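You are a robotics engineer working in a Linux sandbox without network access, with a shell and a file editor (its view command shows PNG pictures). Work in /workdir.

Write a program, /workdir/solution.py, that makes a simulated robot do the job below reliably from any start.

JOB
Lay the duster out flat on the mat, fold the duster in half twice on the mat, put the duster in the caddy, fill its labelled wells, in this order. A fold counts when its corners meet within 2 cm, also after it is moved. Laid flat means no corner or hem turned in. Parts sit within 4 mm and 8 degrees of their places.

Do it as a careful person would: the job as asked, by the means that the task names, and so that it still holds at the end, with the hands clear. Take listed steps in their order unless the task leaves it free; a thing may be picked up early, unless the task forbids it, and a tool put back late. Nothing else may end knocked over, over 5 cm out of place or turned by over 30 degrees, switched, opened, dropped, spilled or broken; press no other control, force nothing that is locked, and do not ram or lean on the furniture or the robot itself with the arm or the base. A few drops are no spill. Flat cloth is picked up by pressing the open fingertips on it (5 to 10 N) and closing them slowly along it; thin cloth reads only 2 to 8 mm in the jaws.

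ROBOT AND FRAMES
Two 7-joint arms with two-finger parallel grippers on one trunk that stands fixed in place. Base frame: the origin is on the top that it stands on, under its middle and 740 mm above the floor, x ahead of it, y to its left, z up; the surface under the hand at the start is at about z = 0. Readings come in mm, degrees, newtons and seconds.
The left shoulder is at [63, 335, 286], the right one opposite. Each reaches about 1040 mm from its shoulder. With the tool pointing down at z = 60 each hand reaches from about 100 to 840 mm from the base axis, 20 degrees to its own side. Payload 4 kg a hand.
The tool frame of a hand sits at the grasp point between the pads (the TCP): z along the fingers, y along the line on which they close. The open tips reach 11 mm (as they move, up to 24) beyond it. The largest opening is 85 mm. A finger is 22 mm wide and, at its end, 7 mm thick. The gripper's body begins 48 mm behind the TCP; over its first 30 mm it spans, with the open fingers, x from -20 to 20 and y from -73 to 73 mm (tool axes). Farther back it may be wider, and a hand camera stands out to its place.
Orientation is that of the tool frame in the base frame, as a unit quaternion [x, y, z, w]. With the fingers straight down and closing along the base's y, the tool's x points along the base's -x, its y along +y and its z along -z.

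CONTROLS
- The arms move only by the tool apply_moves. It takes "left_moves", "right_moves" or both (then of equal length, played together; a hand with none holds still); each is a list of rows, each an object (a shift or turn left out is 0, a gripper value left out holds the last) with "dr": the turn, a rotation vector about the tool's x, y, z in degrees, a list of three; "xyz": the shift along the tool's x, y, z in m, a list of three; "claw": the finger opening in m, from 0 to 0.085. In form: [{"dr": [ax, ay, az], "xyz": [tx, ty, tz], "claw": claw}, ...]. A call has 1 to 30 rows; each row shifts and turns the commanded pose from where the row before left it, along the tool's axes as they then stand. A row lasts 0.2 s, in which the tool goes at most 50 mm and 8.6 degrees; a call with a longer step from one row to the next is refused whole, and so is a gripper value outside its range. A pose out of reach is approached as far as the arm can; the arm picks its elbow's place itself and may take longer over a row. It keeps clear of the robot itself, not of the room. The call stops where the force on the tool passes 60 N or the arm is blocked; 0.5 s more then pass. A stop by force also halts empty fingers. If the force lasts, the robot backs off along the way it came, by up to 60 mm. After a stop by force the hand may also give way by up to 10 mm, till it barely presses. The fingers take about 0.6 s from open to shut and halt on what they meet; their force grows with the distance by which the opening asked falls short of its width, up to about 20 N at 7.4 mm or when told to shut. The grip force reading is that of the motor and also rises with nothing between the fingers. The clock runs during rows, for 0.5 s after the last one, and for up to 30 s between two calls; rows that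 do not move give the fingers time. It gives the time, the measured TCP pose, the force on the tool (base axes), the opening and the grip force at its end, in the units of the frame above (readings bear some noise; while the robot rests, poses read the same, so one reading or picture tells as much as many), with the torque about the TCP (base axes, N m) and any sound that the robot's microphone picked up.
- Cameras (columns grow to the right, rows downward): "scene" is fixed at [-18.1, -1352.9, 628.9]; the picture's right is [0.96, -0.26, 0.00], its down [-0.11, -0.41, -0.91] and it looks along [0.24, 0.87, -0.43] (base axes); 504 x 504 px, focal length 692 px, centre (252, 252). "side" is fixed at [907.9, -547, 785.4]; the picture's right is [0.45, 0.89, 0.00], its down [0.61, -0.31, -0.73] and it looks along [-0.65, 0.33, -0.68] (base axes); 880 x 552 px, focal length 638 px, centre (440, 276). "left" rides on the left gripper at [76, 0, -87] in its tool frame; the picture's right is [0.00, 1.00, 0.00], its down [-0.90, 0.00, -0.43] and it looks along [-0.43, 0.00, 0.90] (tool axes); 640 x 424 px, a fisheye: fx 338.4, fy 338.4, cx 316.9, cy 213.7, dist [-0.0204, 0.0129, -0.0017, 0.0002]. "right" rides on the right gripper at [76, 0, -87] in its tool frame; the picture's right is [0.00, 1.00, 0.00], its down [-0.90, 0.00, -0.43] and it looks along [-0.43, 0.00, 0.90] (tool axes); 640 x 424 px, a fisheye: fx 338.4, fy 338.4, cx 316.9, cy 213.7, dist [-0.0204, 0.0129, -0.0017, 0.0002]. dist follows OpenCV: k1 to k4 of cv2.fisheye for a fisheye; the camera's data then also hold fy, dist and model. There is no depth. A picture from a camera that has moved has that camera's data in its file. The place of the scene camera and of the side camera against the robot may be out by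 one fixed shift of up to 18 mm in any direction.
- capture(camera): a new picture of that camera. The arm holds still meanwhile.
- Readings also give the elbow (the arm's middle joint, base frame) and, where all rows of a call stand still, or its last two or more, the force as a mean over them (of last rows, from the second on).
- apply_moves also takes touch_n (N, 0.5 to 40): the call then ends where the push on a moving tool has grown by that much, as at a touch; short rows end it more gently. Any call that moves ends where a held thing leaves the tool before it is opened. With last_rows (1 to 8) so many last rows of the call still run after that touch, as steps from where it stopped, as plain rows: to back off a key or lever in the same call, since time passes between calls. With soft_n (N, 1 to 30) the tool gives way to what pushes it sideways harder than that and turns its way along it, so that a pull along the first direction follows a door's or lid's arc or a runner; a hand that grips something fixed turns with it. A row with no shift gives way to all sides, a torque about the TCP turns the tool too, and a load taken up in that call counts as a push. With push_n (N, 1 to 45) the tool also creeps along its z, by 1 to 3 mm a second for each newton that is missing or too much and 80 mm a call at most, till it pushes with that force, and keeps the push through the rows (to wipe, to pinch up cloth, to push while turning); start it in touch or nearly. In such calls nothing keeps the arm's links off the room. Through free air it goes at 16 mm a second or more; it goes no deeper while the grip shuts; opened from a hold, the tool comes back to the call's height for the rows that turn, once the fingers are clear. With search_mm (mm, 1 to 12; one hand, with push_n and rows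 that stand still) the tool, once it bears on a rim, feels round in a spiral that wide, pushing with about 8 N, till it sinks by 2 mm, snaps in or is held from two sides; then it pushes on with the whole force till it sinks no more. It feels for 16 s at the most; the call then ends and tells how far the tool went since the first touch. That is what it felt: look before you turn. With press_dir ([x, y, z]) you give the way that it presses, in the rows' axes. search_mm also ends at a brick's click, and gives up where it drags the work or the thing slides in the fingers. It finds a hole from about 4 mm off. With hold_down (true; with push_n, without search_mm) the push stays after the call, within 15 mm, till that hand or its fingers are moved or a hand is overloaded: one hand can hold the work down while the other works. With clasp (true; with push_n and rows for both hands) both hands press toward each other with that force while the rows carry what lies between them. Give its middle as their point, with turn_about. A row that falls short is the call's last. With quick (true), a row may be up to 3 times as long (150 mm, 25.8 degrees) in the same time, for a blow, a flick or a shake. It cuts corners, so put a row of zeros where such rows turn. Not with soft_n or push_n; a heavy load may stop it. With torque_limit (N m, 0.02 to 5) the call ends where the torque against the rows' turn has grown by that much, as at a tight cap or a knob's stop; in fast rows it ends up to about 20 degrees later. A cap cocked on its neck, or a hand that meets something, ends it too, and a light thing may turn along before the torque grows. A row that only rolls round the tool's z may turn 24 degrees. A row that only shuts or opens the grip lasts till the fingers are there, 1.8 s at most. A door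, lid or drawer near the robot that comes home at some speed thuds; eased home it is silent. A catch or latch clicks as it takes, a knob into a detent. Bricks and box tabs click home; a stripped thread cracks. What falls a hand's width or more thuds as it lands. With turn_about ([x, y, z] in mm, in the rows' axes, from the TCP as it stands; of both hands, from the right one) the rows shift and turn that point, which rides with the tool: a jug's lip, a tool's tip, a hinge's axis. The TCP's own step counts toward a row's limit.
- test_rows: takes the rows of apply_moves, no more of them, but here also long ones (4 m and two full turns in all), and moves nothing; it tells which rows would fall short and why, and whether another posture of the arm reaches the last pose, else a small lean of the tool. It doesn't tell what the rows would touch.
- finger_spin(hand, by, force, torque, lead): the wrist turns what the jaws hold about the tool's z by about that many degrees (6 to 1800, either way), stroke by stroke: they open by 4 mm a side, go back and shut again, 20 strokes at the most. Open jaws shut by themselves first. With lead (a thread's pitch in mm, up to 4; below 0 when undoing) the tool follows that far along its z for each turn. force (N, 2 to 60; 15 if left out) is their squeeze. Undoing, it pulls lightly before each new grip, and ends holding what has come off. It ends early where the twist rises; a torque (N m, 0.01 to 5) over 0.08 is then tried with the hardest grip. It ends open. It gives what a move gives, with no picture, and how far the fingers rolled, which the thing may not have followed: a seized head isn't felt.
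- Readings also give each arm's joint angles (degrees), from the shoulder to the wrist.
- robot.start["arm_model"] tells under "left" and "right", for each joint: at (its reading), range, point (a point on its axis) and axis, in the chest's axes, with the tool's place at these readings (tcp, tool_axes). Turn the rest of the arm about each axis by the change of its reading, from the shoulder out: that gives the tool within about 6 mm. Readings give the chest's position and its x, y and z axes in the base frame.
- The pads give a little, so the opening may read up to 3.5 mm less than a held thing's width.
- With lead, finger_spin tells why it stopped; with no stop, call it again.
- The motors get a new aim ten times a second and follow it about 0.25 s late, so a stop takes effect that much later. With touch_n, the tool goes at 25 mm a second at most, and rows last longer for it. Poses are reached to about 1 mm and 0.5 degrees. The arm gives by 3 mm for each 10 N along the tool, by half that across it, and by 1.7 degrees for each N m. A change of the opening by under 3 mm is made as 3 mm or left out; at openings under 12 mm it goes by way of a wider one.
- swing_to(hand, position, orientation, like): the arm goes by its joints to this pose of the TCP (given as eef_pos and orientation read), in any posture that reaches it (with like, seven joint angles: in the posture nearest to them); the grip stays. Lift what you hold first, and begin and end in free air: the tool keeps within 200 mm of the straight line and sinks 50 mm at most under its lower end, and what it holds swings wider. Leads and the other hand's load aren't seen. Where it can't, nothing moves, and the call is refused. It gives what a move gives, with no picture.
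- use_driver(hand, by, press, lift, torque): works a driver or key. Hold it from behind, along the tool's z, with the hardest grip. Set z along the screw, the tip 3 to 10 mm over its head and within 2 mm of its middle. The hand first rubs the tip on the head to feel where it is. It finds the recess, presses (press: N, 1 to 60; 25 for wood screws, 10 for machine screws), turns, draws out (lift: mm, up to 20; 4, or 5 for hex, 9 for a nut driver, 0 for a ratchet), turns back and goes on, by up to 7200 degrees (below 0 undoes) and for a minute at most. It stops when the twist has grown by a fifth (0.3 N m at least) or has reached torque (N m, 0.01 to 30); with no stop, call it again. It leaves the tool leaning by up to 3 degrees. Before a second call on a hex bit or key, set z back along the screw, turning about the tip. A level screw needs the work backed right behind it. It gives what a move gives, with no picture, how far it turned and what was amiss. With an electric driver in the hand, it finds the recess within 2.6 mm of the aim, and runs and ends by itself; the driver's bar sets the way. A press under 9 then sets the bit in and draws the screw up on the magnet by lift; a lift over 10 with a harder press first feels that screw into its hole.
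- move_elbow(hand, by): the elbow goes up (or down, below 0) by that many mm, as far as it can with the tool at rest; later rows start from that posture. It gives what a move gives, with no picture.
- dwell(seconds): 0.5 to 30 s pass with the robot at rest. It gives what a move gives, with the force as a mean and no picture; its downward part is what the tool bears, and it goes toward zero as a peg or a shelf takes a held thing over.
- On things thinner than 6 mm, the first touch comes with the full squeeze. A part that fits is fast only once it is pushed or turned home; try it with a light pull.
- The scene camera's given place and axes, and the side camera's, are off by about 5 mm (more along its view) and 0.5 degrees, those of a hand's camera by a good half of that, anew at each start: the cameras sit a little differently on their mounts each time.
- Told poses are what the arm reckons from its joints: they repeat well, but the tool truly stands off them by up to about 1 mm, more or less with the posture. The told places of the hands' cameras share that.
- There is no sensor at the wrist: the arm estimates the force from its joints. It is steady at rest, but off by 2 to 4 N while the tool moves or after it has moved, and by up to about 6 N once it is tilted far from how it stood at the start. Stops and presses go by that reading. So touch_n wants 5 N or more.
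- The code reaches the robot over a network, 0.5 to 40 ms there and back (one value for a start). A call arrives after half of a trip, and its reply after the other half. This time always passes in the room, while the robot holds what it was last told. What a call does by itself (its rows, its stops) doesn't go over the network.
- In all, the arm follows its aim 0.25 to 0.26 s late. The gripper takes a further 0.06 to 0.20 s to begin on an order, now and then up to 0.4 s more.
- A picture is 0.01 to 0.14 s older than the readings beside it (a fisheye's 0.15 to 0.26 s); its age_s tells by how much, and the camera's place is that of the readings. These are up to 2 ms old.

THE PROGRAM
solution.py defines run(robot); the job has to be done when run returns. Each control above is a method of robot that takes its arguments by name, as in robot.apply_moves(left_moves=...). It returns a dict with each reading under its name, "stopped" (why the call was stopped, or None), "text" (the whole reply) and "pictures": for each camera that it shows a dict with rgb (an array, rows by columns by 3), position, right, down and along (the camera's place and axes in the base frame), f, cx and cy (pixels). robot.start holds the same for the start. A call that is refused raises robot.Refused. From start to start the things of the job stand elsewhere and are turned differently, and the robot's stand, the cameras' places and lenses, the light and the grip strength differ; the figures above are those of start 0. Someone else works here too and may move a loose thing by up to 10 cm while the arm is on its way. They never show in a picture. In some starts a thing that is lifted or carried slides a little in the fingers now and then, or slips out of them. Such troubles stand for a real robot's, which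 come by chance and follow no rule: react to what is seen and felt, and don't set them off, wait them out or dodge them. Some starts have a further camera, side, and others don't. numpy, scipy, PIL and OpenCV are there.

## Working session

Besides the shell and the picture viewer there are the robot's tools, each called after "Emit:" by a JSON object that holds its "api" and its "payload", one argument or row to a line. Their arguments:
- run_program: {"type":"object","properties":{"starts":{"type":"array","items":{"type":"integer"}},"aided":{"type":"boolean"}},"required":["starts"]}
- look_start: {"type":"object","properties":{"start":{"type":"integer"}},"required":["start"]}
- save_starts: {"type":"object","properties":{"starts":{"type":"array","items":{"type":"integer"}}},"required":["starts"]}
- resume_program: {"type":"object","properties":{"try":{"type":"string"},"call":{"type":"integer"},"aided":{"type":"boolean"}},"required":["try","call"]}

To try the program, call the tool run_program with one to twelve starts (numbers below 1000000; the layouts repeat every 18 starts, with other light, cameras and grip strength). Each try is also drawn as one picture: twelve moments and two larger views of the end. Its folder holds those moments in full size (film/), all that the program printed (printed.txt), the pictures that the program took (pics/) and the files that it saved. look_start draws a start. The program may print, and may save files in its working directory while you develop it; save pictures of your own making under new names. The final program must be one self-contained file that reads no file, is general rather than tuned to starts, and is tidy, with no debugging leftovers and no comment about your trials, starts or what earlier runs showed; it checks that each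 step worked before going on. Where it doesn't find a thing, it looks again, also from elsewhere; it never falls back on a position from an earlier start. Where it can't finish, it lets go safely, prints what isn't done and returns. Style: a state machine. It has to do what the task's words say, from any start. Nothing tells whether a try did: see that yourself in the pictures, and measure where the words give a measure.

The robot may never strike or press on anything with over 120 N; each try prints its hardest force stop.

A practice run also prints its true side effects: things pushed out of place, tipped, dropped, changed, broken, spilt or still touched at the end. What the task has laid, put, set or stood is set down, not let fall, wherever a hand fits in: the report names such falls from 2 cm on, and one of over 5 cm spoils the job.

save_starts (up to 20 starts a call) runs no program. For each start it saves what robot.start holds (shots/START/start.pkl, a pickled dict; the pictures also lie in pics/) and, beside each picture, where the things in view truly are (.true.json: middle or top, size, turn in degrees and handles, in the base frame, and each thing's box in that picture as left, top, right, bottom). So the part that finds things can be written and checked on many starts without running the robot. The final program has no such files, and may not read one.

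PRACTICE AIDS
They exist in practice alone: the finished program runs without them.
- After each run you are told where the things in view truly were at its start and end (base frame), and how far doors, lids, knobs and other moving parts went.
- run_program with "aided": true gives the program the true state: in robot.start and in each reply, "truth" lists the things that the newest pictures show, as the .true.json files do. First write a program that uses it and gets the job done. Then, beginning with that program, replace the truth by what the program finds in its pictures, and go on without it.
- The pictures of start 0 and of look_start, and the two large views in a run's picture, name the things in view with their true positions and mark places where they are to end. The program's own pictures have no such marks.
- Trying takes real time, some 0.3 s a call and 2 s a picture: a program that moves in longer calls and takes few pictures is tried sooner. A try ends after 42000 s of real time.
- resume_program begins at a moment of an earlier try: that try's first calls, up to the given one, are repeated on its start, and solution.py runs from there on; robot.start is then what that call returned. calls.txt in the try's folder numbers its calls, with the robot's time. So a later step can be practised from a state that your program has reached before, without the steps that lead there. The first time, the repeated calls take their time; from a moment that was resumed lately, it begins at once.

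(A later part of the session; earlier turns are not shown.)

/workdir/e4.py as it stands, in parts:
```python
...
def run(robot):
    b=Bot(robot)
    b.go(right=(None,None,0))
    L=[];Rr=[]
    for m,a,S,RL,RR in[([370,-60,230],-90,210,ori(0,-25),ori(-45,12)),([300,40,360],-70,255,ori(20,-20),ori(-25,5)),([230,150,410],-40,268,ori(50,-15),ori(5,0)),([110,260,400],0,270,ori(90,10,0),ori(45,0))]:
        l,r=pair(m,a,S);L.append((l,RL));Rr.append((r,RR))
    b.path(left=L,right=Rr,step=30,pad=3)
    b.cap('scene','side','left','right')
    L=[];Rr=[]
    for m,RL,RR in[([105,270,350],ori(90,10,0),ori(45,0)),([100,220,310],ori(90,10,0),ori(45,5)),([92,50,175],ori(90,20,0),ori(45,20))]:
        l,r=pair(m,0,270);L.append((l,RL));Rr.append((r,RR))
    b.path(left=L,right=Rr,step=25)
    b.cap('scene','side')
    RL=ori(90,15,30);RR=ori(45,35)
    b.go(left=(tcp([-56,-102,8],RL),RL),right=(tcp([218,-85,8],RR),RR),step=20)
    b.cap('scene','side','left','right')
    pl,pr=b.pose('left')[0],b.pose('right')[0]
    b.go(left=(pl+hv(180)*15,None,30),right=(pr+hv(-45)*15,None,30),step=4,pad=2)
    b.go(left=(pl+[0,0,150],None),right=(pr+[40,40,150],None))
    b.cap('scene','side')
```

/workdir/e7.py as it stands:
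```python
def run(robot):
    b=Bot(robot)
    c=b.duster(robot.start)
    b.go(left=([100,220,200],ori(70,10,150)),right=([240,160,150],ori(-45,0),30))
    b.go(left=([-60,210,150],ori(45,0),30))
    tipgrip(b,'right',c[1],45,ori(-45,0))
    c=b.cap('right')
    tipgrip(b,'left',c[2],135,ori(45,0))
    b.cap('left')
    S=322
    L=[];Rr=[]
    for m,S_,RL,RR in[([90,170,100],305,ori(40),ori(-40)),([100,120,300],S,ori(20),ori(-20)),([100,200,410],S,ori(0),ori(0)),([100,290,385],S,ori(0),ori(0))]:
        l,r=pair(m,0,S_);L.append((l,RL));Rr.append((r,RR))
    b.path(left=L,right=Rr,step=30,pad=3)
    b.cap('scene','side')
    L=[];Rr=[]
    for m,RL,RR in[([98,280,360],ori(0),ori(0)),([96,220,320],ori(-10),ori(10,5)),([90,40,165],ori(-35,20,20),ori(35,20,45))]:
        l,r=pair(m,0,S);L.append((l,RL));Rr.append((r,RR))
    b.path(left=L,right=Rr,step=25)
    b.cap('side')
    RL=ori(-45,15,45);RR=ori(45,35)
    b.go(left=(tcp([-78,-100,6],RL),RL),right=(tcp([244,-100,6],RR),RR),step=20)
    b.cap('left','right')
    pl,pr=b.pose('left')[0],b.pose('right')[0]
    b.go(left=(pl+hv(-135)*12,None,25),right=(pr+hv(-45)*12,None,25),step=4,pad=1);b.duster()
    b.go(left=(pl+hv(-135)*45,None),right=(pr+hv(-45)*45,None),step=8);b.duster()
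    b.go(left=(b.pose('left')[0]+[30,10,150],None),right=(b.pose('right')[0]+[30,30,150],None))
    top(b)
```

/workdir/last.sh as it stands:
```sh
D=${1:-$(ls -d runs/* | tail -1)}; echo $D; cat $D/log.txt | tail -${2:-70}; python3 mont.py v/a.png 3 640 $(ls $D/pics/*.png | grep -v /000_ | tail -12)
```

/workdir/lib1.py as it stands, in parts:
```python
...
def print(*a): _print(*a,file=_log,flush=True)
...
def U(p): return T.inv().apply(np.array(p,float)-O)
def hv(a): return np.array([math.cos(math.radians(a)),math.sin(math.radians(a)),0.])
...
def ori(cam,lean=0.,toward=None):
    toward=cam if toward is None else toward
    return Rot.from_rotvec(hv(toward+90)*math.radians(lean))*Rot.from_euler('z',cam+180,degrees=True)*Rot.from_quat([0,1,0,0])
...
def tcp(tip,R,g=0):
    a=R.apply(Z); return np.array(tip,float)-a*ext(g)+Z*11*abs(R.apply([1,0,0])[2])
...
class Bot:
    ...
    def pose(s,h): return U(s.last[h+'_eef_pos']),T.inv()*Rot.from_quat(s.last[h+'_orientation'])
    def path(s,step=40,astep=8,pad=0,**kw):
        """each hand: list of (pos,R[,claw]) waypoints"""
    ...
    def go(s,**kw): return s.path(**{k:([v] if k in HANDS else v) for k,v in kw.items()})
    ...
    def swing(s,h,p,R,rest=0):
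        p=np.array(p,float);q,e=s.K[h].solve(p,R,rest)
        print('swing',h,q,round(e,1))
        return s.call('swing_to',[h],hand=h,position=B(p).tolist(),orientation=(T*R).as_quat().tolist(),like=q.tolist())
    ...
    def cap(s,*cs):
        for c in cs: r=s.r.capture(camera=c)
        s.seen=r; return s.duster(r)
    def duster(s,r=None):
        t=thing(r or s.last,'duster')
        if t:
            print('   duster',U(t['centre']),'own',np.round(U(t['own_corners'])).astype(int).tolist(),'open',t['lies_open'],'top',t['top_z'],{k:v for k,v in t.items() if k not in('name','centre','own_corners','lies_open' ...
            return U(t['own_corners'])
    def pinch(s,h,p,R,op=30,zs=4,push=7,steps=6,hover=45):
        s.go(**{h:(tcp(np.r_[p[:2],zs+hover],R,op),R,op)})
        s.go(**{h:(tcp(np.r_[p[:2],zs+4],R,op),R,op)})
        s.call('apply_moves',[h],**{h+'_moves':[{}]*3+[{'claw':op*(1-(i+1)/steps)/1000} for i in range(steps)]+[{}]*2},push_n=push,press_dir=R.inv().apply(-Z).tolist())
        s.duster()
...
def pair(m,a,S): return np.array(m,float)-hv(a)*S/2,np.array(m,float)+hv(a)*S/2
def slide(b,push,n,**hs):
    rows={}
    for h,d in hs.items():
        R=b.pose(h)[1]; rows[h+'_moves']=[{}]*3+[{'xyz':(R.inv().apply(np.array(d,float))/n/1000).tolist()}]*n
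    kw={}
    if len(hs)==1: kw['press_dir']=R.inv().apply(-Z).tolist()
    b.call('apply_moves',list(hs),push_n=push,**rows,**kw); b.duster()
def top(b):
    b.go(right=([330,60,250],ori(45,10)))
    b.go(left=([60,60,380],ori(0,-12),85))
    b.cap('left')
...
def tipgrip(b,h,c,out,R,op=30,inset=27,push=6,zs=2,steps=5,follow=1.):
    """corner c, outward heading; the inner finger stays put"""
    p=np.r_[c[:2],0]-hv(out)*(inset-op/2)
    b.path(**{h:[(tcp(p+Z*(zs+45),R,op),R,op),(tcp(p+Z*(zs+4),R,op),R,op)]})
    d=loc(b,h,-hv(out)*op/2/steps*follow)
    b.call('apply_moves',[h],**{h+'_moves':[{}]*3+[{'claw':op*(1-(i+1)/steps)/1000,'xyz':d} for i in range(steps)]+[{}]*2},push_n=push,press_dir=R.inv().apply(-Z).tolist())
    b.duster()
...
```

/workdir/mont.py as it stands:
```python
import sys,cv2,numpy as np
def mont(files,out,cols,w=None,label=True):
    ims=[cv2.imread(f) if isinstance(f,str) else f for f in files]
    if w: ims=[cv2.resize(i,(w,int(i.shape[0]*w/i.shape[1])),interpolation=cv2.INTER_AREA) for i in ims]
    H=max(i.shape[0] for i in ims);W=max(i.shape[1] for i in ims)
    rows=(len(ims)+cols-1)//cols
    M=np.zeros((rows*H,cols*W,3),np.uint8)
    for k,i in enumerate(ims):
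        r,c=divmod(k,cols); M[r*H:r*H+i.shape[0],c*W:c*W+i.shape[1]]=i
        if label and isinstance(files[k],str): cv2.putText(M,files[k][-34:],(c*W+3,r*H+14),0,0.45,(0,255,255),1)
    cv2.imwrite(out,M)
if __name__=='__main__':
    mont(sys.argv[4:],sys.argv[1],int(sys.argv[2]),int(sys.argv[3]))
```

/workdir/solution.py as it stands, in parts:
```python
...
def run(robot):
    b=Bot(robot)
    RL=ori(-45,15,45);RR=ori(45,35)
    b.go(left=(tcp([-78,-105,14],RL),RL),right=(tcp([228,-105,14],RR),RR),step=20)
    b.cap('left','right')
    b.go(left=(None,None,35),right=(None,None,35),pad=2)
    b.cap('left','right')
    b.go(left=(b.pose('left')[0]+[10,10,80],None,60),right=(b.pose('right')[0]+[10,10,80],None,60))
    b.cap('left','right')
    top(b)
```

View /workdir/v/a.png

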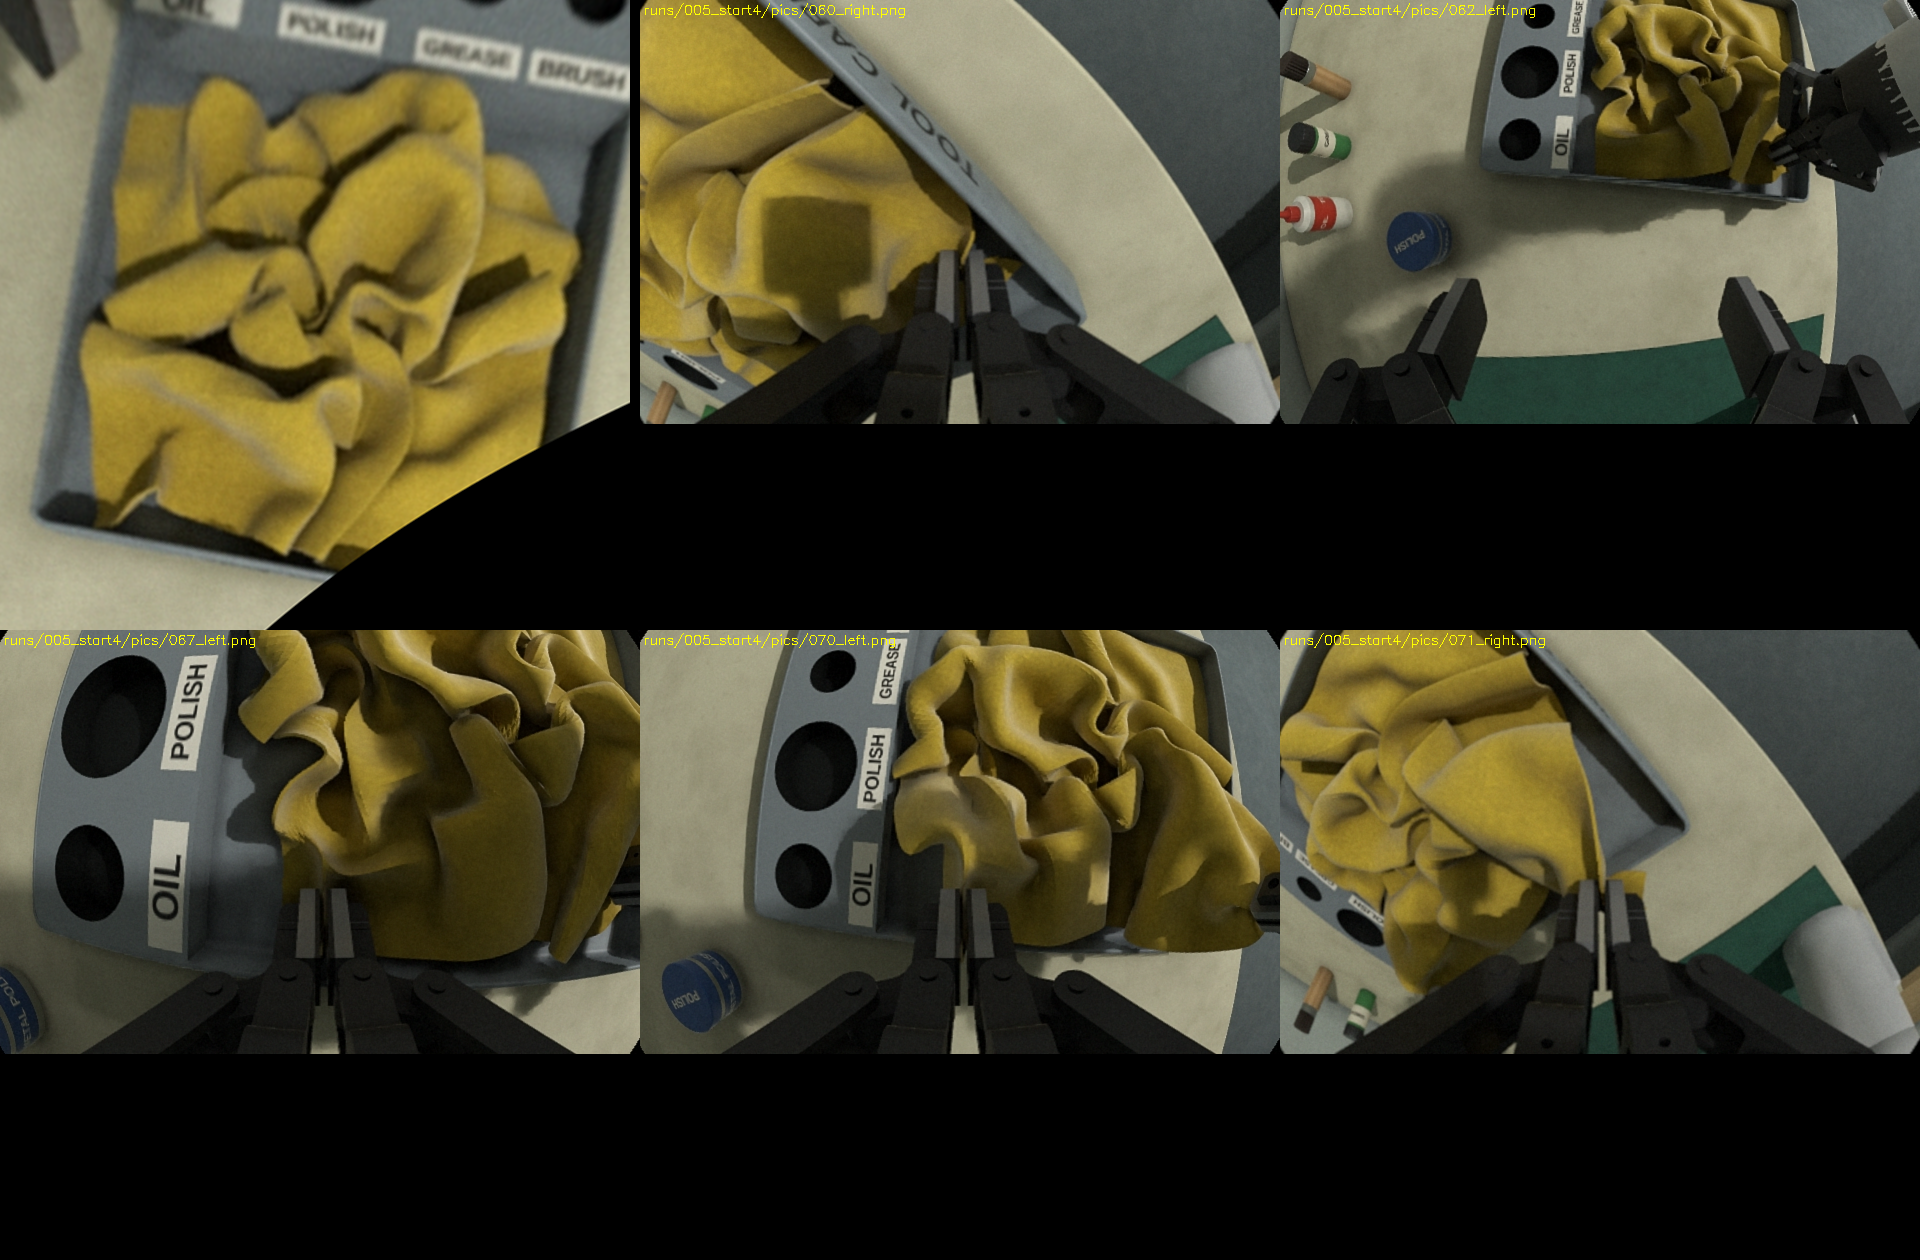

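```bash
cd /workdir && cat > e9.py <<'E'
def run(robot):
    b=Bot(robot)
    c=b.duster(robot.start)
    t=[t for t in robot.start['truth'] if t['name']=='caddy' and 'top' in t][0]
    print(t)
    m=U(t['top']);a=(t['yaw']+45+45)%90-45
    n=hv(a);e=hv(a+90)
    def tr(p): return np.array([(p-m)@n,(p-m)@e])
    print([tr(p) for p in c])
    pl=m+n*(-112+16)+e*(tr(c[3])[1]-15); pr=m+n*(tr(c[0])[0]+15)+e*(-112+15)
    RL=ori(a,-22); RR=ori(a-90,10,a)
    b.swing('right',pr+Z*200,RR)
    b.pinch('right',pr,RR,op=26,hover=60)
    b.cap('right')
    b.swing('left',pl+[-80,30,200],RL)
    b.pinch('left',pl,RL,op=26,hover=60)
    b.cap('left')
    b.go(left=(pl+Z*100,None),right=(pr+Z*100,None),step=25)
    L=[];Rr=[]
    for m,a,S,RL,RR in[([370,-60,230],-90,220,ori(0,-22),ori(-90,10,0)),([300,40,360],-70,270,ori(15,-18),ori(-70,5,0)),([230,150,420],-40,295,ori(40,-12),ori(-40,0)),([110,270,420],0,305,ori(70,10,0),ori(0,0))]:
        l,r=pair(m,a,S);L.append((l,RL));Rr.append((r,RR))
    b.path(left=L,right=Rr,step=30,pad=3)
    b.cap('scene','side')
    L=[];Rr=[]
    for m,RL,RR in[([100,280,365],ori(70,10,0),ori(0,0)),([95,225,320],ori(70,10,0),ori(0,5)),([88,45,170],ori(70,20,0),ori(10,20,30))]:
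        l,r=pair(m,0,305);L.append((l,RL));Rr.append((r,RR))
    b.path(left=L,right=Rr,step=25)
    RL=ori(70,15,30);RR=ori(15,35,35)
    b.go(left=(tcp([-68,-108,12],RL),RL),right=(tcp([237,-100,12],RR),RR),step=20)
    b.cap('left','right')
    b.go(left=(None,None,35),right=(None,None,35),pad=1)
    b.go(left=(b.pose('left')[0]+[10,10,120],None,60),right=(b.pose('right')[0]+[10,10,120],None,60))
    top(b)
E
cat lib1.py e9.py > solution.py
```

```text
(no output)
```

Emit:
{"api": "resume_program", "payload": {
  "try": "005_start4",
  "call": 39,
  "aided": true
}}

```text
start 4: the program ran to its end; ended at 152 s after 23 calls; force stops 0; side effects: duster is still touched; picture: runs/011_start4/film.png
truly, at the start (base frame, mm): duster middle [393.0, -526.0, 17.0], its own corners [[247.0, -512.0, 12.0], [364.0, -676.0, 5.0], [498.0, -587.0, 5.0], [402.0, -381.0, 5.0]], 34% lying open; mat top [110.0, -103.0, 2.0], turned 45.0 degrees; caddy top [391.0, -525.0, 4.0], turned 34.0 degrees; caddy middle [423.0, -503.0, 13.0], turned -56.0 degrees; tool oil dropper middle [174.0, -436.0, 54.0], turned -32.0 degrees; polish tin middle [396.0, -254.0, 23.0], turned 71.0 degrees; grease stick middle [266.0, -404.0, 40.0], turned 110.0 degrees; round brush middle [287.0, -322.0, 53.0], turned -50.0 degrees; deep twenty-four socket middle [585.0, -682.0, 33.0], turned -57.0 degrees; spark plug socket middle [641.0, -623.0, 32.0], turned -66.0 degrees; short thirty-two socket middle [524.0, -744.0, 19.0], turned 151.0 degrees; tall socket extension middle [639.0, -740.0, 63.0], turned -75.0 degrees; deep eighteen socket middle [576.0, -797.0, 33.0], turned 165.0 degrees; drive adaptor middle [705.0, -565.0, 20.0], turned -58.0 degrees; deep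 twenty-seven socket middle [699.0, -679.0, 33.0], turned -60.0 degrees; short twenty-four socket middle [756.0, -619.0, 19.0], turned 175.0 degrees
truly, at the end (base frame, mm): duster middle [133.0, 2.0, 15.0], its own corners [[158.0, 62.0, 4.0], [316.0, -16.0, 3.0], [216.0, 67.0, 3.0], [-23.0, -154.0, 3.0]], 38% lying open; mat top [110.0, -103.0, 2.0], turned 45.0 degrees; caddy top [390.0, -524.0, 4.0], turned 34.0 degrees; caddy middle [422.0, -502.0, 13.0], turned -56.0 degrees; tool oil dropper middle [601.0, -171.0, 54.0], turned 146.0 degrees; polish tin middle [488.0, -234.0, 23.0], turned 67.0 degrees; grease stick middle [652.0, -227.0, 40.0], turned -96.0 degrees; round brush middle [708.0, -276.0, 53.0], turned 85.0 degrees
```

```bash
cd /workdir && sh last.sh | cut -c1-200
```

```text
runs/011_start4
   duster [499.2 -99.   17. ] own [[386, -192, 12], [585, -226, 5], [617, -68, 5], [403, 10, 5]] open 0.34 top 55.0 {}
{'name': 'caddy', 'top': [391.0, -525.0, 4.0], 'size': [224.0, 224.0], 'yaw': 34.0}
[array([ -91.3, -112.1]), array([ 110.1, -106.8]), array([111.2,  54. ]), array([-113.2,   89.6])]
swing right [ -44.4   11.1   -0.1  116.1   -2.3   62.6 -100.5] 0.0
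t=92.1 rt=5 r [ 403.5 -181.   204.4] F=[0.5, -0.4, 0.1] gap=57.7 g=0.0 J=[-41  11   4 116  -3  63 -99] elb=[ 206 -196  699] 
t=93.3 rt=1 r [ 407.9 -180.5   87.4] F=[-0.4, -0.1, 0.3] gap=26.3 g=0.0 J=[-43  26   2 125  -4  40 -98] elb=[ 306 -196  666] 
t=94.3 rt=2 r [ 408.9 -182.2   32.8] F=[-0.2, -0.9, 2.1] gap=26.3 g=0.1 J=[-44  34   1 127  -6  29 -96] elb=[ 360 -196  635] 
t=112.0 rt=65 r [ 407.7 -181.4   30.1] F=[-0.2, 1.4, 8.5] gap=0.0 g=0.0 J=[-44  34   2 128  -6  28 -95] elb=[ 362 -195  634] 
   duster [496.4 -99.   17. ] own [[374, -187, 19], [584, -226, 5], [617, -68, 5], [403, 10, 5]] open 0.35 top 55.0 {}
   duster [496.4 -99.   17. ] own [[374, -187, 19], [584, -226, 5], [617, -68, 5], [403, 10, 5]] open 0.35 top 55.0 {}
swing left [ 66.8  46.6   0.2  58.9   4.8  53.  -12.9] 0.0
t=115.0 rt=11 l [337.1  21.8 203.5] F=[1.1, 0.6, 1.8] gap=85.1 g=0.1 J=[ 67  47   0  58   5  53 -13] elb=[-54 163 574] 
t=116.5 rt=6 l [407.9  -6.5  90.9] F=[0.6, 0.6, 2.3] gap=26.3 g=0.0 J=[ 67  65   0  40   5  53 -13] elb=[ 15 134 462] 
t=117.4 rt=3 l [409.5  -6.6  35. ] F=[0.0, 0.2, 2.7] gap=26.3 g=0.0 J=[ 67  69   0  42   5  47 -14] elb=[ 25 129 436] 
t=130.3 rt=55 l [410.2  -6.7  30.7] F=[-0.5, -0.4, 7.2] gap=2.5 g=24.4 J=[ 67  69   0  43   5  46 -14] elb=[ 26 129 434] 
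   duster [497.1 -98.3  17. ] own [[375, -187, 19], [585, -228, 5], [618, -68, 5], [404, -5, 5]] open 0.35 top 55.0 {}
   duster [497.1 -98.3  17. ] own [[375, -187, 19], [585, -228, 5], [618, -68, 5], [404, -5, 5]] open 0.35 top 55.0 {}
t=132.2 rt=8 l [416.1  -8.5 100.1] F=[0.8, 1.1, 1.8] gap=2.5 g=24.8 J=[ 67  66   0  36   5  56 -13] elb=[ 19 134 454] 
t=132.2 rt=8 r [ 403.8 -179.9  102. ] F=[-0.1, -0.5, 0.5] gap=0.0 g=0.0 J=[-41  23   4 125  -5  42 -97] elb=[ 289 -190  673] 
t=139.2 rt=27 l [-42.6 270.  418.5] F=[-1.0, 0.7, -0.4] gap=2.5 g=25.0 J=[ 59   5  16  82  -1 103 -68] elb=[-303  267  705] 
t=139.2 rt=27 r [261.1 270.9 418.4] F=[-0.5, -1.2, 0.1] gap=0.0 g=0.0 J=[ 12  28 -33  53  15 102 -84] elb=[236 -35 658] 
   duster [-36.8 278.6 162. ] own [[-112, 318, 82], [91, 297, 1], [-57, 240, 83], [-52, 254, 399]] open 0.2 top 410.0 {}
t=143.0 rt=15 l [-63.9  44.6 169.3] F=[0.0, 1.7, -1.0] gap=2.5 g=24.6 J=[ 79  28   5 100 -13  70 -93] elb=[-173  164  656] 
t=143.0 rt=15 r [240.4  44.3 170.5] F=[-0.9, -1.5, 0.7] gap=0.0 g=0.0 J=[-19  24 -37 115   4  63 -56] elb=[ 276 -128  673] 
t=145.5 rt=10 l [ -62.3 -104.3   37.6] F=[-0.9, 0.2, -0.6] gap=2.5 g=24.6 J=[ 88  44   0  98 -21  44 -98] elb=[-125   72  586] 
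t=145.5 rt=10 r [249.3 -92.6  38.4] F=[0.3, -0.8, 1.9] gap=0.0 g=0.0 J=[-26  45 -26 127  18  48 -45] elb=[ 409 -106  583] 
   duster [-59.4  90.5  15. ] own [[-81, 151, 3], [84, 207, 3], [-43, 196, 3], [-73, -122, 21]] open 0.37 top 53.0 {}
t=146.8 rt=4 l [ -62.  -104.3   37.7] F=[-0.6, -0.2, -0.8] gap=35.3 g=0.0 J=[ 88  44   0  99 -21  43 -98] elb=[-125   73  587] 
t=146.8 rt=4 r [249.  -92.2  38.3] F=[0.3, -1.2, 1.7] gap=34.7 g=0.0 J=[-26  45 -26 127  18  48 -45] elb=[ 409 -107  583] 
t=148.3 rt=4 l [-52.  -94.3 158.8] F=[0.0, -0.2, -0.2] gap=60.5 g=0.0 J=[  88   33    2   93  -18   60 -102] elb=[-172  119  640] 
t=148.3 rt=4 r [259.5 -82.6 158. ] F=[-0.9, -0.6, 0.0] gap=59.9 g=0.0 J=[-32  29 -33 120   9  71 -38] elb=[ 320 -158  657] 
t=149.8 rt=4 r [329.6  61.2 250.7] F=[0.3, -0.6, -0.5] gap=59.9 g=0.0 J=[-29  20 -45 101  12  75 -20] elb=[ 258 -165  684] 
t=152.3 rt=6 l [ 60.4  60.1 379.9] F=[1.5, 1.2, 1.2] gap=85.1 g=0.1 J=[ 74  12  -4  81   7  77 -34] elb=[-265  236  698] 
   duster [-58.   90.5  15. ] own [[-83, 151, 4], [84, 207, 3], [-45, 195, 3], [-58, -130, 3]] open 0.38 top 51.0 {}
```

View /workdir/v/a.png

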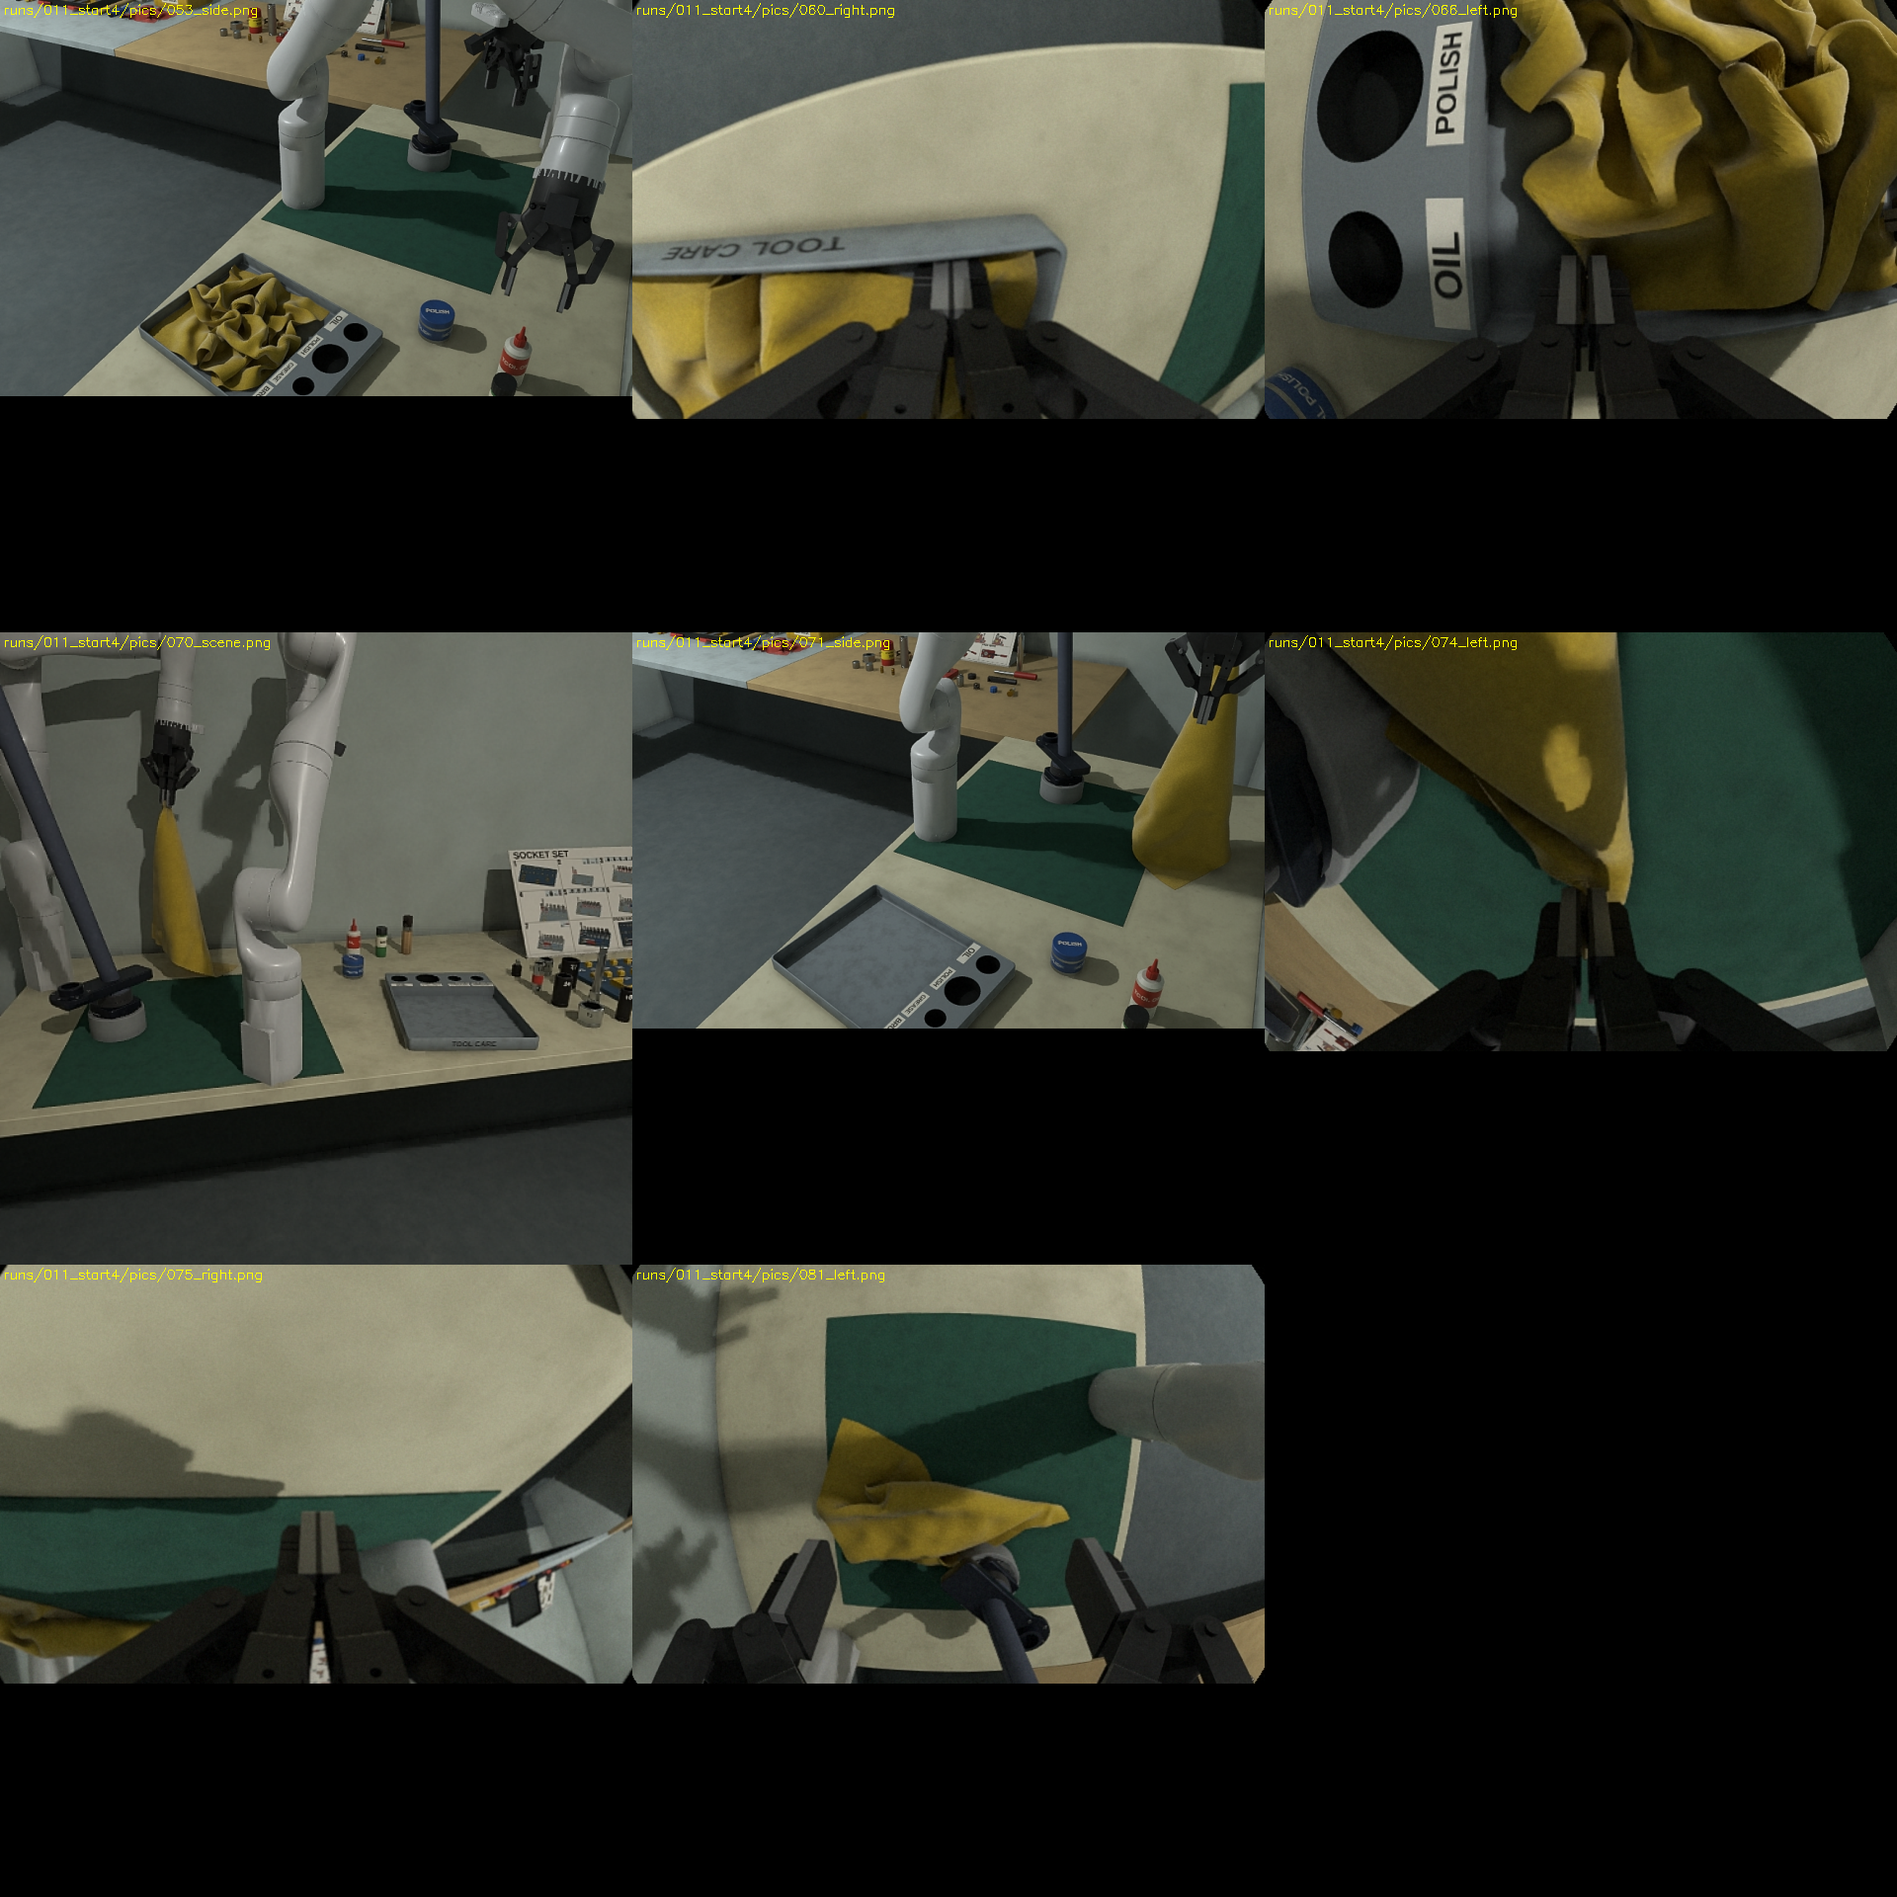

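```bash
cd /workdir && cat > last.sh <<'E'
D=${1:-$(ls -d runs/* | tail -1)}; echo $D; cat $D/log.txt | tail -${2:-70} | cut -c1-190
python3 - $D <<'P'
import sys,glob,cv2,os,re
from mont import mont
D=sys.argv[1]
fs=[f for f in sorted(glob.glob(D+'/pics/*.png')) if '/000_' not in f][-12:]
ims=[]
for f in fs:
    im=cv2.imread(f);h,w=im.shape[:2]
    if h==w: im=im[h//6:h//6+w*2//3]
    im=cv2.resize(im,(500,332),interpolation=cv2.INTER_AREA); cv2.putText(im,os.path.basename(f),(3,14),0,.45,(0,255,255)); ims.append(im)
if ims: mont(ims,'v/a.png',min(3,len(ims)))
P
E
python3 - <<'E'
s=open('e9.py').read()
old=s[s.index("    pl=m+n"):s.index("    b.swing('left'")]
new='''    pl=m+n*(-112+16)+e*(tr(c[3])[1]-15); pr=c[0]*[1,1,0]+n*12+e*32
    RL=ori(a,-22); RR=ori(a-45,10,a)
    b.swing('right',pr+Z*200,RR)
    b.path(right=[(tcp(pr+Z*60,RR),RR,0),(tcp(pr+Z*8,RR),RR,0)])
    slide(b,4,5,right=e*28+n*5)
    b.go(right=(b.pose('right')[0]+Z*70,None,30))
    c=b.cap('right')
    pr=c[0]
    tipgrip(b,'right',c[0],a-135,RR,zs=4)
    b.cap('right')
'''
s=s.replace(old,new).replace('ori(-90,10,0)','ori(-45,10,0)').replace('ori(-70,5,0)','ori(-25,5,0)').replace('ori(-40,0)','ori(5,0)').replace('ori(0,0)','ori(45,0)').replace('ori(0,5)','ori(45,5)').replace('ori(10,20,30)','ori(45,20)').replace('ori(15,35,35)','ori(45,35)')
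s=s.replace("    b.go(left=(pl+Z*100","    assert b.last['right_finger_gap']>.8\n    b.go(left=(pl+Z*100")
open('e10.py','w').write(s)
E
cat lib1.py e10.py > solution.py
```

```text
(no output)
```

Emit:
{"api": "resume_program", "payload": {
  "try": "005_start4",
  "call": 39,
  "aided": true
}}

```text
start 4: the program crashed; ended at 107 s after 13 calls; force stops 0; side effects: caddy is still touched; picture: runs/012_start4/film.png
truly, at the start (base frame, mm): duster middle [393.0, -526.0, 17.0], its own corners [[247.0, -512.0, 12.0], [364.0, -676.0, 5.0], [498.0, -587.0, 5.0], [402.0, -381.0, 5.0]], 34% lying open; mat top [110.0, -103.0, 2.0], turned 45.0 degrees; caddy top [391.0, -525.0, 4.0], turned 34.0 degrees; caddy middle [423.0, -503.0, 13.0], turned -56.0 degrees; tool oil dropper middle [174.0, -436.0, 54.0], turned -32.0 degrees; polish tin middle [396.0, -254.0, 23.0], turned 71.0 degrees; grease stick middle [266.0, -404.0, 40.0], turned 110.0 degrees; round brush middle [287.0, -322.0, 53.0], turned -50.0 degrees; deep twenty-four socket middle [585.0, -682.0, 33.0], turned -57.0 degrees; spark plug socket middle [641.0, -623.0, 32.0], turned -66.0 degrees; short thirty-two socket middle [524.0, -744.0, 19.0], turned 151.0 degrees; tall socket extension middle [639.0, -740.0, 63.0], turned -75.0 degrees; deep eighteen socket middle [576.0, -797.0, 33.0], turned 165.0 degrees; drive adaptor middle [705.0, -565.0, 20.0], turned -58.0 degrees; deep twenty-seven socket middle [699.0, -679.0, 33.0], turned -60.0 degrees; short twenty-four socket middle [756.0, -619.0, 19.0], turned 175.0 degrees
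truly, at the end (base frame, mm): duster middle [413.0, -532.0, 18.0], its own corners [[267.0, -508.0, 8.0], [384.0, -683.0, 5.0], [518.0, -594.0, 5.0], [423.0, -387.0, 5.0]], 35% lying open; mat top [110.0, -103.0, 2.0], turned 45.0 degrees; caddy top [412.0, -531.0, 4.0], turned 34.0 degrees; caddy middle [444.0, -509.0, 13.0], turned -56.0 degrees; tool oil dropper middle [601.0, -171.0, 54.0], turned 146.0 degrees; polish tin middle [488.0, -234.0, 23.0], turned 67.0 degrees; grease stick middle [652.0, -227.0, 40.0], turned -96.0 degrees; round brush middle [708.0, -276.0, 53.0], turned 85.0 degrees; spark plug socket middle [641.0, -623.0, 32.0], turned -66.0 degrees; short thirty-two socket middle [524.0, -744.0, 19.0], turned 151.0 degrees; deep twenty-four socket middle [585.0, -682.0, 33.0], turned -57.0 degrees; drive adaptor middle [705.0, -565.0, 20.0], turned -58.0 degrees; deep eighteen socket middle [576.0, -797.0, 33.0], turned 165.0 degrees; deep twenty-seven socket middle [699.0, -679.0, 33.0], turned -60.0 degrees; tall socket extension middle [639.0, -740.0, 63.0], turned -75.0 degrees; short twenty-four socket middle [756.0, -619.0, 19.0], turned 175.0 degrees
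Traceback (most recent call last):
  File "solution.py", line 152, in run
    assert b.last['right_finger_gap']>.8
           ^^^^^^^^^^^^^^^^^^^^^^^^^^^^^
AssertionError
```

```bash
cd /workdir && sh last.sh
```

```text
runs/012_start4
   duster [499.2 -99.   17. ] own [[386, -192, 12], [585, -226, 5], [617, -68, 5], [403, 10, 5]] open 0.34 top 55.0 {}
{'name': 'caddy', 'top': [391.0, -525.0, 4.0], 'size': [224.0, 224.0], 'yaw': 34.0}
[array([ -91.3, -112.1]), array([ 110.1, -106.8]), array([111.2,  54. ]), array([-113.2,   89.6])]
swing right [-41.5  11.6  -0.1 116.4  -2.8  61.8 -58.1] 0.0
t=90.0 rt=3 r [ 403.7 -163.7  199.9] F=[1.1, 0.3, 0.0] gap=57.7 g=0.0 J=[-38  11   4 117  -4  62 -57] elb=[ 209 -192  698] 
t=91.5 rt=2 r [ 408.1 -163.3   33.1] F=[0.2, -0.2, 0.2] gap=0.0 g=20.0 J=[-41  34   1 127  -6  29 -54] elb=[ 360 -185  635] 
t=93.6 rt=6 r [ 418.7 -137.8   30.3] F=[-2.3, -0.4, 5.5] gap=0.0 g=19.3 J=[-37  35   1 125  -7  30 -58] elb=[ 365 -166  630] 
   duster [500.6 -97.6  18. ] own [[400, -170, 5], [585, -226, 5], [617, -68, 5], [403, 10, 5]] open 0.33 top 57.0 {}
t=94.5 rt=3 r [ 418.8 -137.    99.4] F=[0.1, -0.7, -0.2] gap=30.0 g=0.1 J=[-35  25   3 122  -6  43 -59] elb=[ 301 -170  668] 
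   duster [499.2 -99.   18. ] own [[387, -185, 9], [585, -226, 5], [617, -68, 5], [403, 10, 5]] open 0.34 top 56.0 {}
t=95.8 rt=2 r [ 398.  -180.9   45.5] F=[-9.5, 2.7, 37.0] gap=35.3 g=10.2 J=[-41  32   4 128  -6  32 -52] elb=[ 347 -184  643] 
t=97.9 rt=8 r [ 408.8 -173.8   50.3] F=[0.9, -0.1, 5.9] gap=0.0 g=20.2 J=[-41  31   3 127  -7  32 -51] elb=[ 343 -185  646] stopped in row 9 (right hand): the held thing left the tool; the c
   duster [514.8 -86.3  17. ] own [[397, -175, 8], [604, -211, 5], [632, -52, 5], [417, 21, 5]] open 0.35 top 56.0 {}
   duster [514.8 -86.3  17. ] own [[397, -175, 8], [604, -211, 5], [632, -52, 5], [417, 21, 5]] open 0.35 top 56.0 {}
swing left [ 66.8  46.6   0.2  58.9   4.8  53.  -12.9] 0.0
t=101.0 rt=5 l [337.1  21.8 203.5] F=[1.3, 1.4, 1.1] gap=85.1 g=0.1 J=[ 67  47   0  59   5  53 -13] elb=[-55 163 574] 
t=102.3 rt=2 l [408.8  -6.8  91.1] F=[0.3, 0.1, 2.7] gap=26.0 g=0.1 J=[ 67  65   0  40   5  53 -13] elb=[ 15 135 461] 
t=103.2 rt=2 l [411.8  -6.1  50.9] F=[-0.9, 5.5, 19.4] gap=26.9 g=1.7 J=[ 67  68   1  43   5  47 -13] elb=[ 22 131 446] 
t=106.9 rt=7 l [409.1  -5.9  50. ] F=[0.4, 1.4, 6.2] gap=0.0 g=14.8 J=[ 67  68   0  42   5  48 -13] elb=[ 22 131 445] 
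   duster [517.6 -89.1  18. ] own [[397, -175, 8], [604, -216, 5], [636, -59, 5], [422, 21, 5]] open 0.35 top 56.0 {}
   duster [517.6 -89.1  18. ] own [[397, -175, 8], [604, -216, 5], [636, -59, 5], [422, 21, 5]] open 0.35 top 56.0 {}
```

View /workdir/v/a.png

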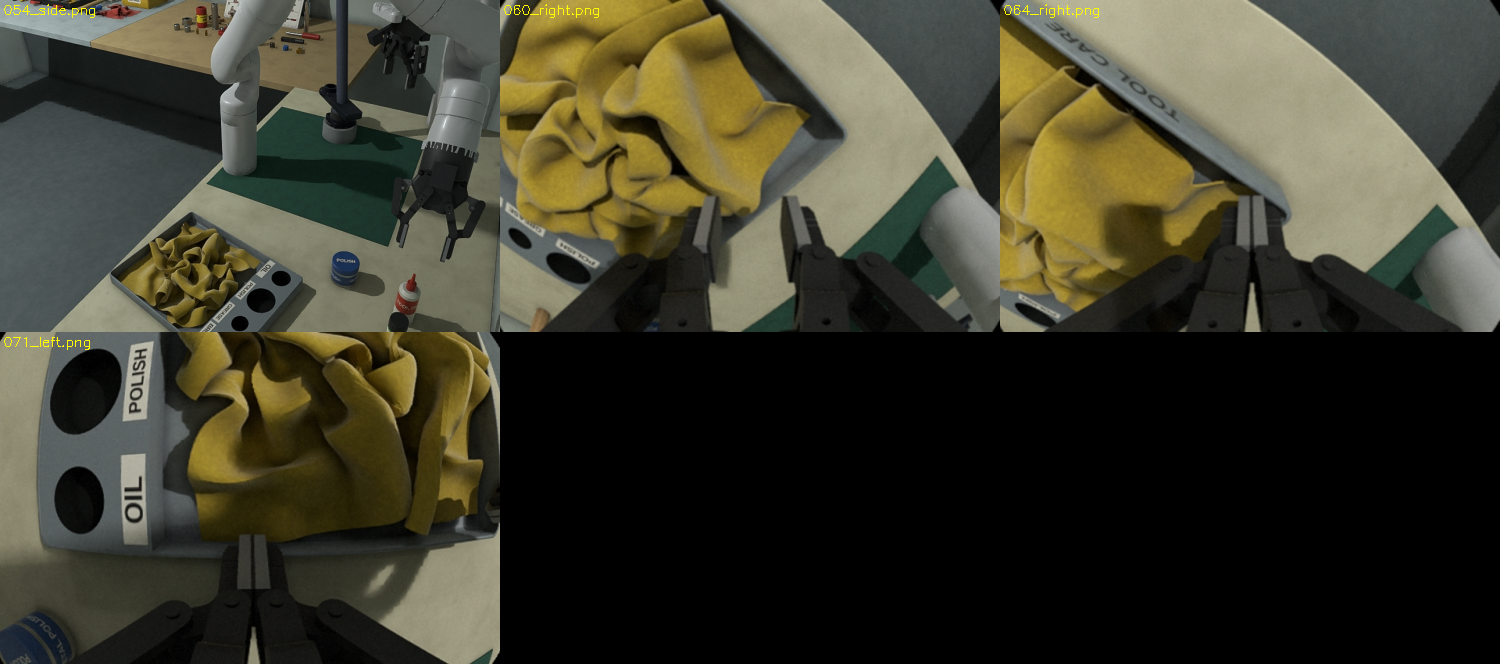

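```bash
cd /workdir && cat > e11.py <<'E'
def run(robot):
    b=Bot(robot)
    c=b.duster(robot.start)
    t=[t for t in robot.start['truth'] if t['name']=='caddy' and 'top' in t][0]
    m=U(t['top']);a=(t['yaw']+45+45)%90-45
    n=hv(a);e=hv(a+90)
    def tr(p): return np.array([(p-m)@n,(p-m)@e])
    pl=m+n*(-112+17)+e*(tr(c[3])[1]-15); pr=m+n*(tr(c[0])[0]+18)+e*(-112+27)
    RL=ori(a,-22); RR=ori(a-30,10,a)
    b.swing('right',pr+Z*200,RR)
    b.pinch('right',pr,RR,op=24,hover=60)
    b.cap('right')
    b.swing('left',pl+[-80,30,200],RL)
    b.pinch('left',pl,RL,op=26,hover=60)
    assert b.last['right_finger_gap']>.8
    b.go(left=(pl+Z*100,None),right=(pr+Z*100,None),step=25)
    L=[];Rr=[]
    for m,a,S,RL,RR in[([370,-60,230],-90,220,ori(0,-22),ori(-30,10,0)),([300,40,360],-70,270,ori(15,-18),ori(10,5,0)),([230,150,420],-40,285,ori(40,-12),ori(60,0)),([110,270,420],0,295,ori(70,10,0),ori(110,0))]:
        l,r=pair(m,a,S);L.append((l,RL));Rr.append((r,RR))
    b.path(left=L,right=Rr,step=30,pad=3)
    b.cap('scene','side','right')
    L=[];Rr=[]
    for m,RL,RR in[([100,280,365],ori(70,10,0),ori(110,0)),([95,225,320],ori(70,10,0),ori(110,5)),([85,45,170],ori(70,20,0),ori(90,20,45))]:
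        l,r=pair(m,0,295);L.append((l,RL));Rr.append((r,RR))
    b.path(left=L,right=Rr,step=25)
    b.cap('side')
    RL=ori(70,15,30);RR=ori(60,35,45)
    b.go(left=(tcp([-65,-108,12],RL),RL),right=(tcp([230,-100,12],RR),RR),step=20)
    b.go(left=(None,None,35),right=(None,None,35),pad=1)
    b.go(left=(b.pose('left')[0]+[10,10,120],None,60),right=(b.pose('right')[0]+[10,10,120],None,60))
    top(b)
E
cat lib1.py e11.py > solution.py
```

```text
(no output)
```

Emit:
{"api": "resume_program", "payload": {
  "try": "005_start4",
  "call": 39,
  "aided": true
}}

```text
start 4: the program ran to its end; ended at 130 s after 23 calls; force stops 0; side effects: none; picture: runs/013_start4/film.png
truly, at the start (base frame, mm): duster middle [393.0, -526.0, 17.0], its own corners [[247.0, -512.0, 12.0], [364.0, -676.0, 5.0], [498.0, -587.0, 5.0], [402.0, -381.0, 5.0]], 34% lying open; mat top [110.0, -103.0, 2.0], turned 45.0 degrees; caddy top [391.0, -525.0, 4.0], turned 34.0 degrees; caddy middle [423.0, -503.0, 13.0], turned -56.0 degrees; tool oil dropper middle [174.0, -436.0, 54.0], turned -32.0 degrees; polish tin middle [396.0, -254.0, 23.0], turned 71.0 degrees; grease stick middle [266.0, -404.0, 40.0], turned 110.0 degrees; round brush middle [287.0, -322.0, 53.0], turned -50.0 degrees; deep twenty-four socket middle [585.0, -682.0, 33.0], turned -57.0 degrees; spark plug socket middle [641.0, -623.0, 32.0], turned -66.0 degrees; short thirty-two socket middle [524.0, -744.0, 19.0], turned 151.0 degrees; tall socket extension middle [639.0, -740.0, 63.0], turned -75.0 degrees; deep eighteen socket middle [576.0, -797.0, 33.0], turned 165.0 degrees; drive adaptor middle [705.0, -565.0, 20.0], turned -58.0 degrees; deep twenty-seven socket middle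 [699.0, -679.0, 33.0], turned -60.0 degrees; short twenty-four socket middle [756.0, -619.0, 19.0], turned 175.0 degrees
truly, at the end (base frame, mm): duster middle [197.0, -128.0, 4.0], its own corners [[184.0, -378.0, 15.0], [446.0, -147.0, 1.0], [207.0, 117.0, 3.0], [-44.0, -130.0, 5.0]], 98% lying open; mat top [110.0, -103.0, 2.0], turned 45.0 degrees; caddy top [391.0, -525.0, 4.0], turned 34.0 degrees; caddy middle [423.0, -503.0, 13.0], turned -56.0 degrees; tool oil dropper middle [601.0, -171.0, 54.0], turned 146.0 degrees; polish tin middle [488.0, -234.0, 23.0], turned 67.0 degrees; grease stick middle [652.0, -227.0, 40.0], turned -96.0 degrees; round brush middle [708.0, -276.0, 53.0], turned 85.0 degrees
```

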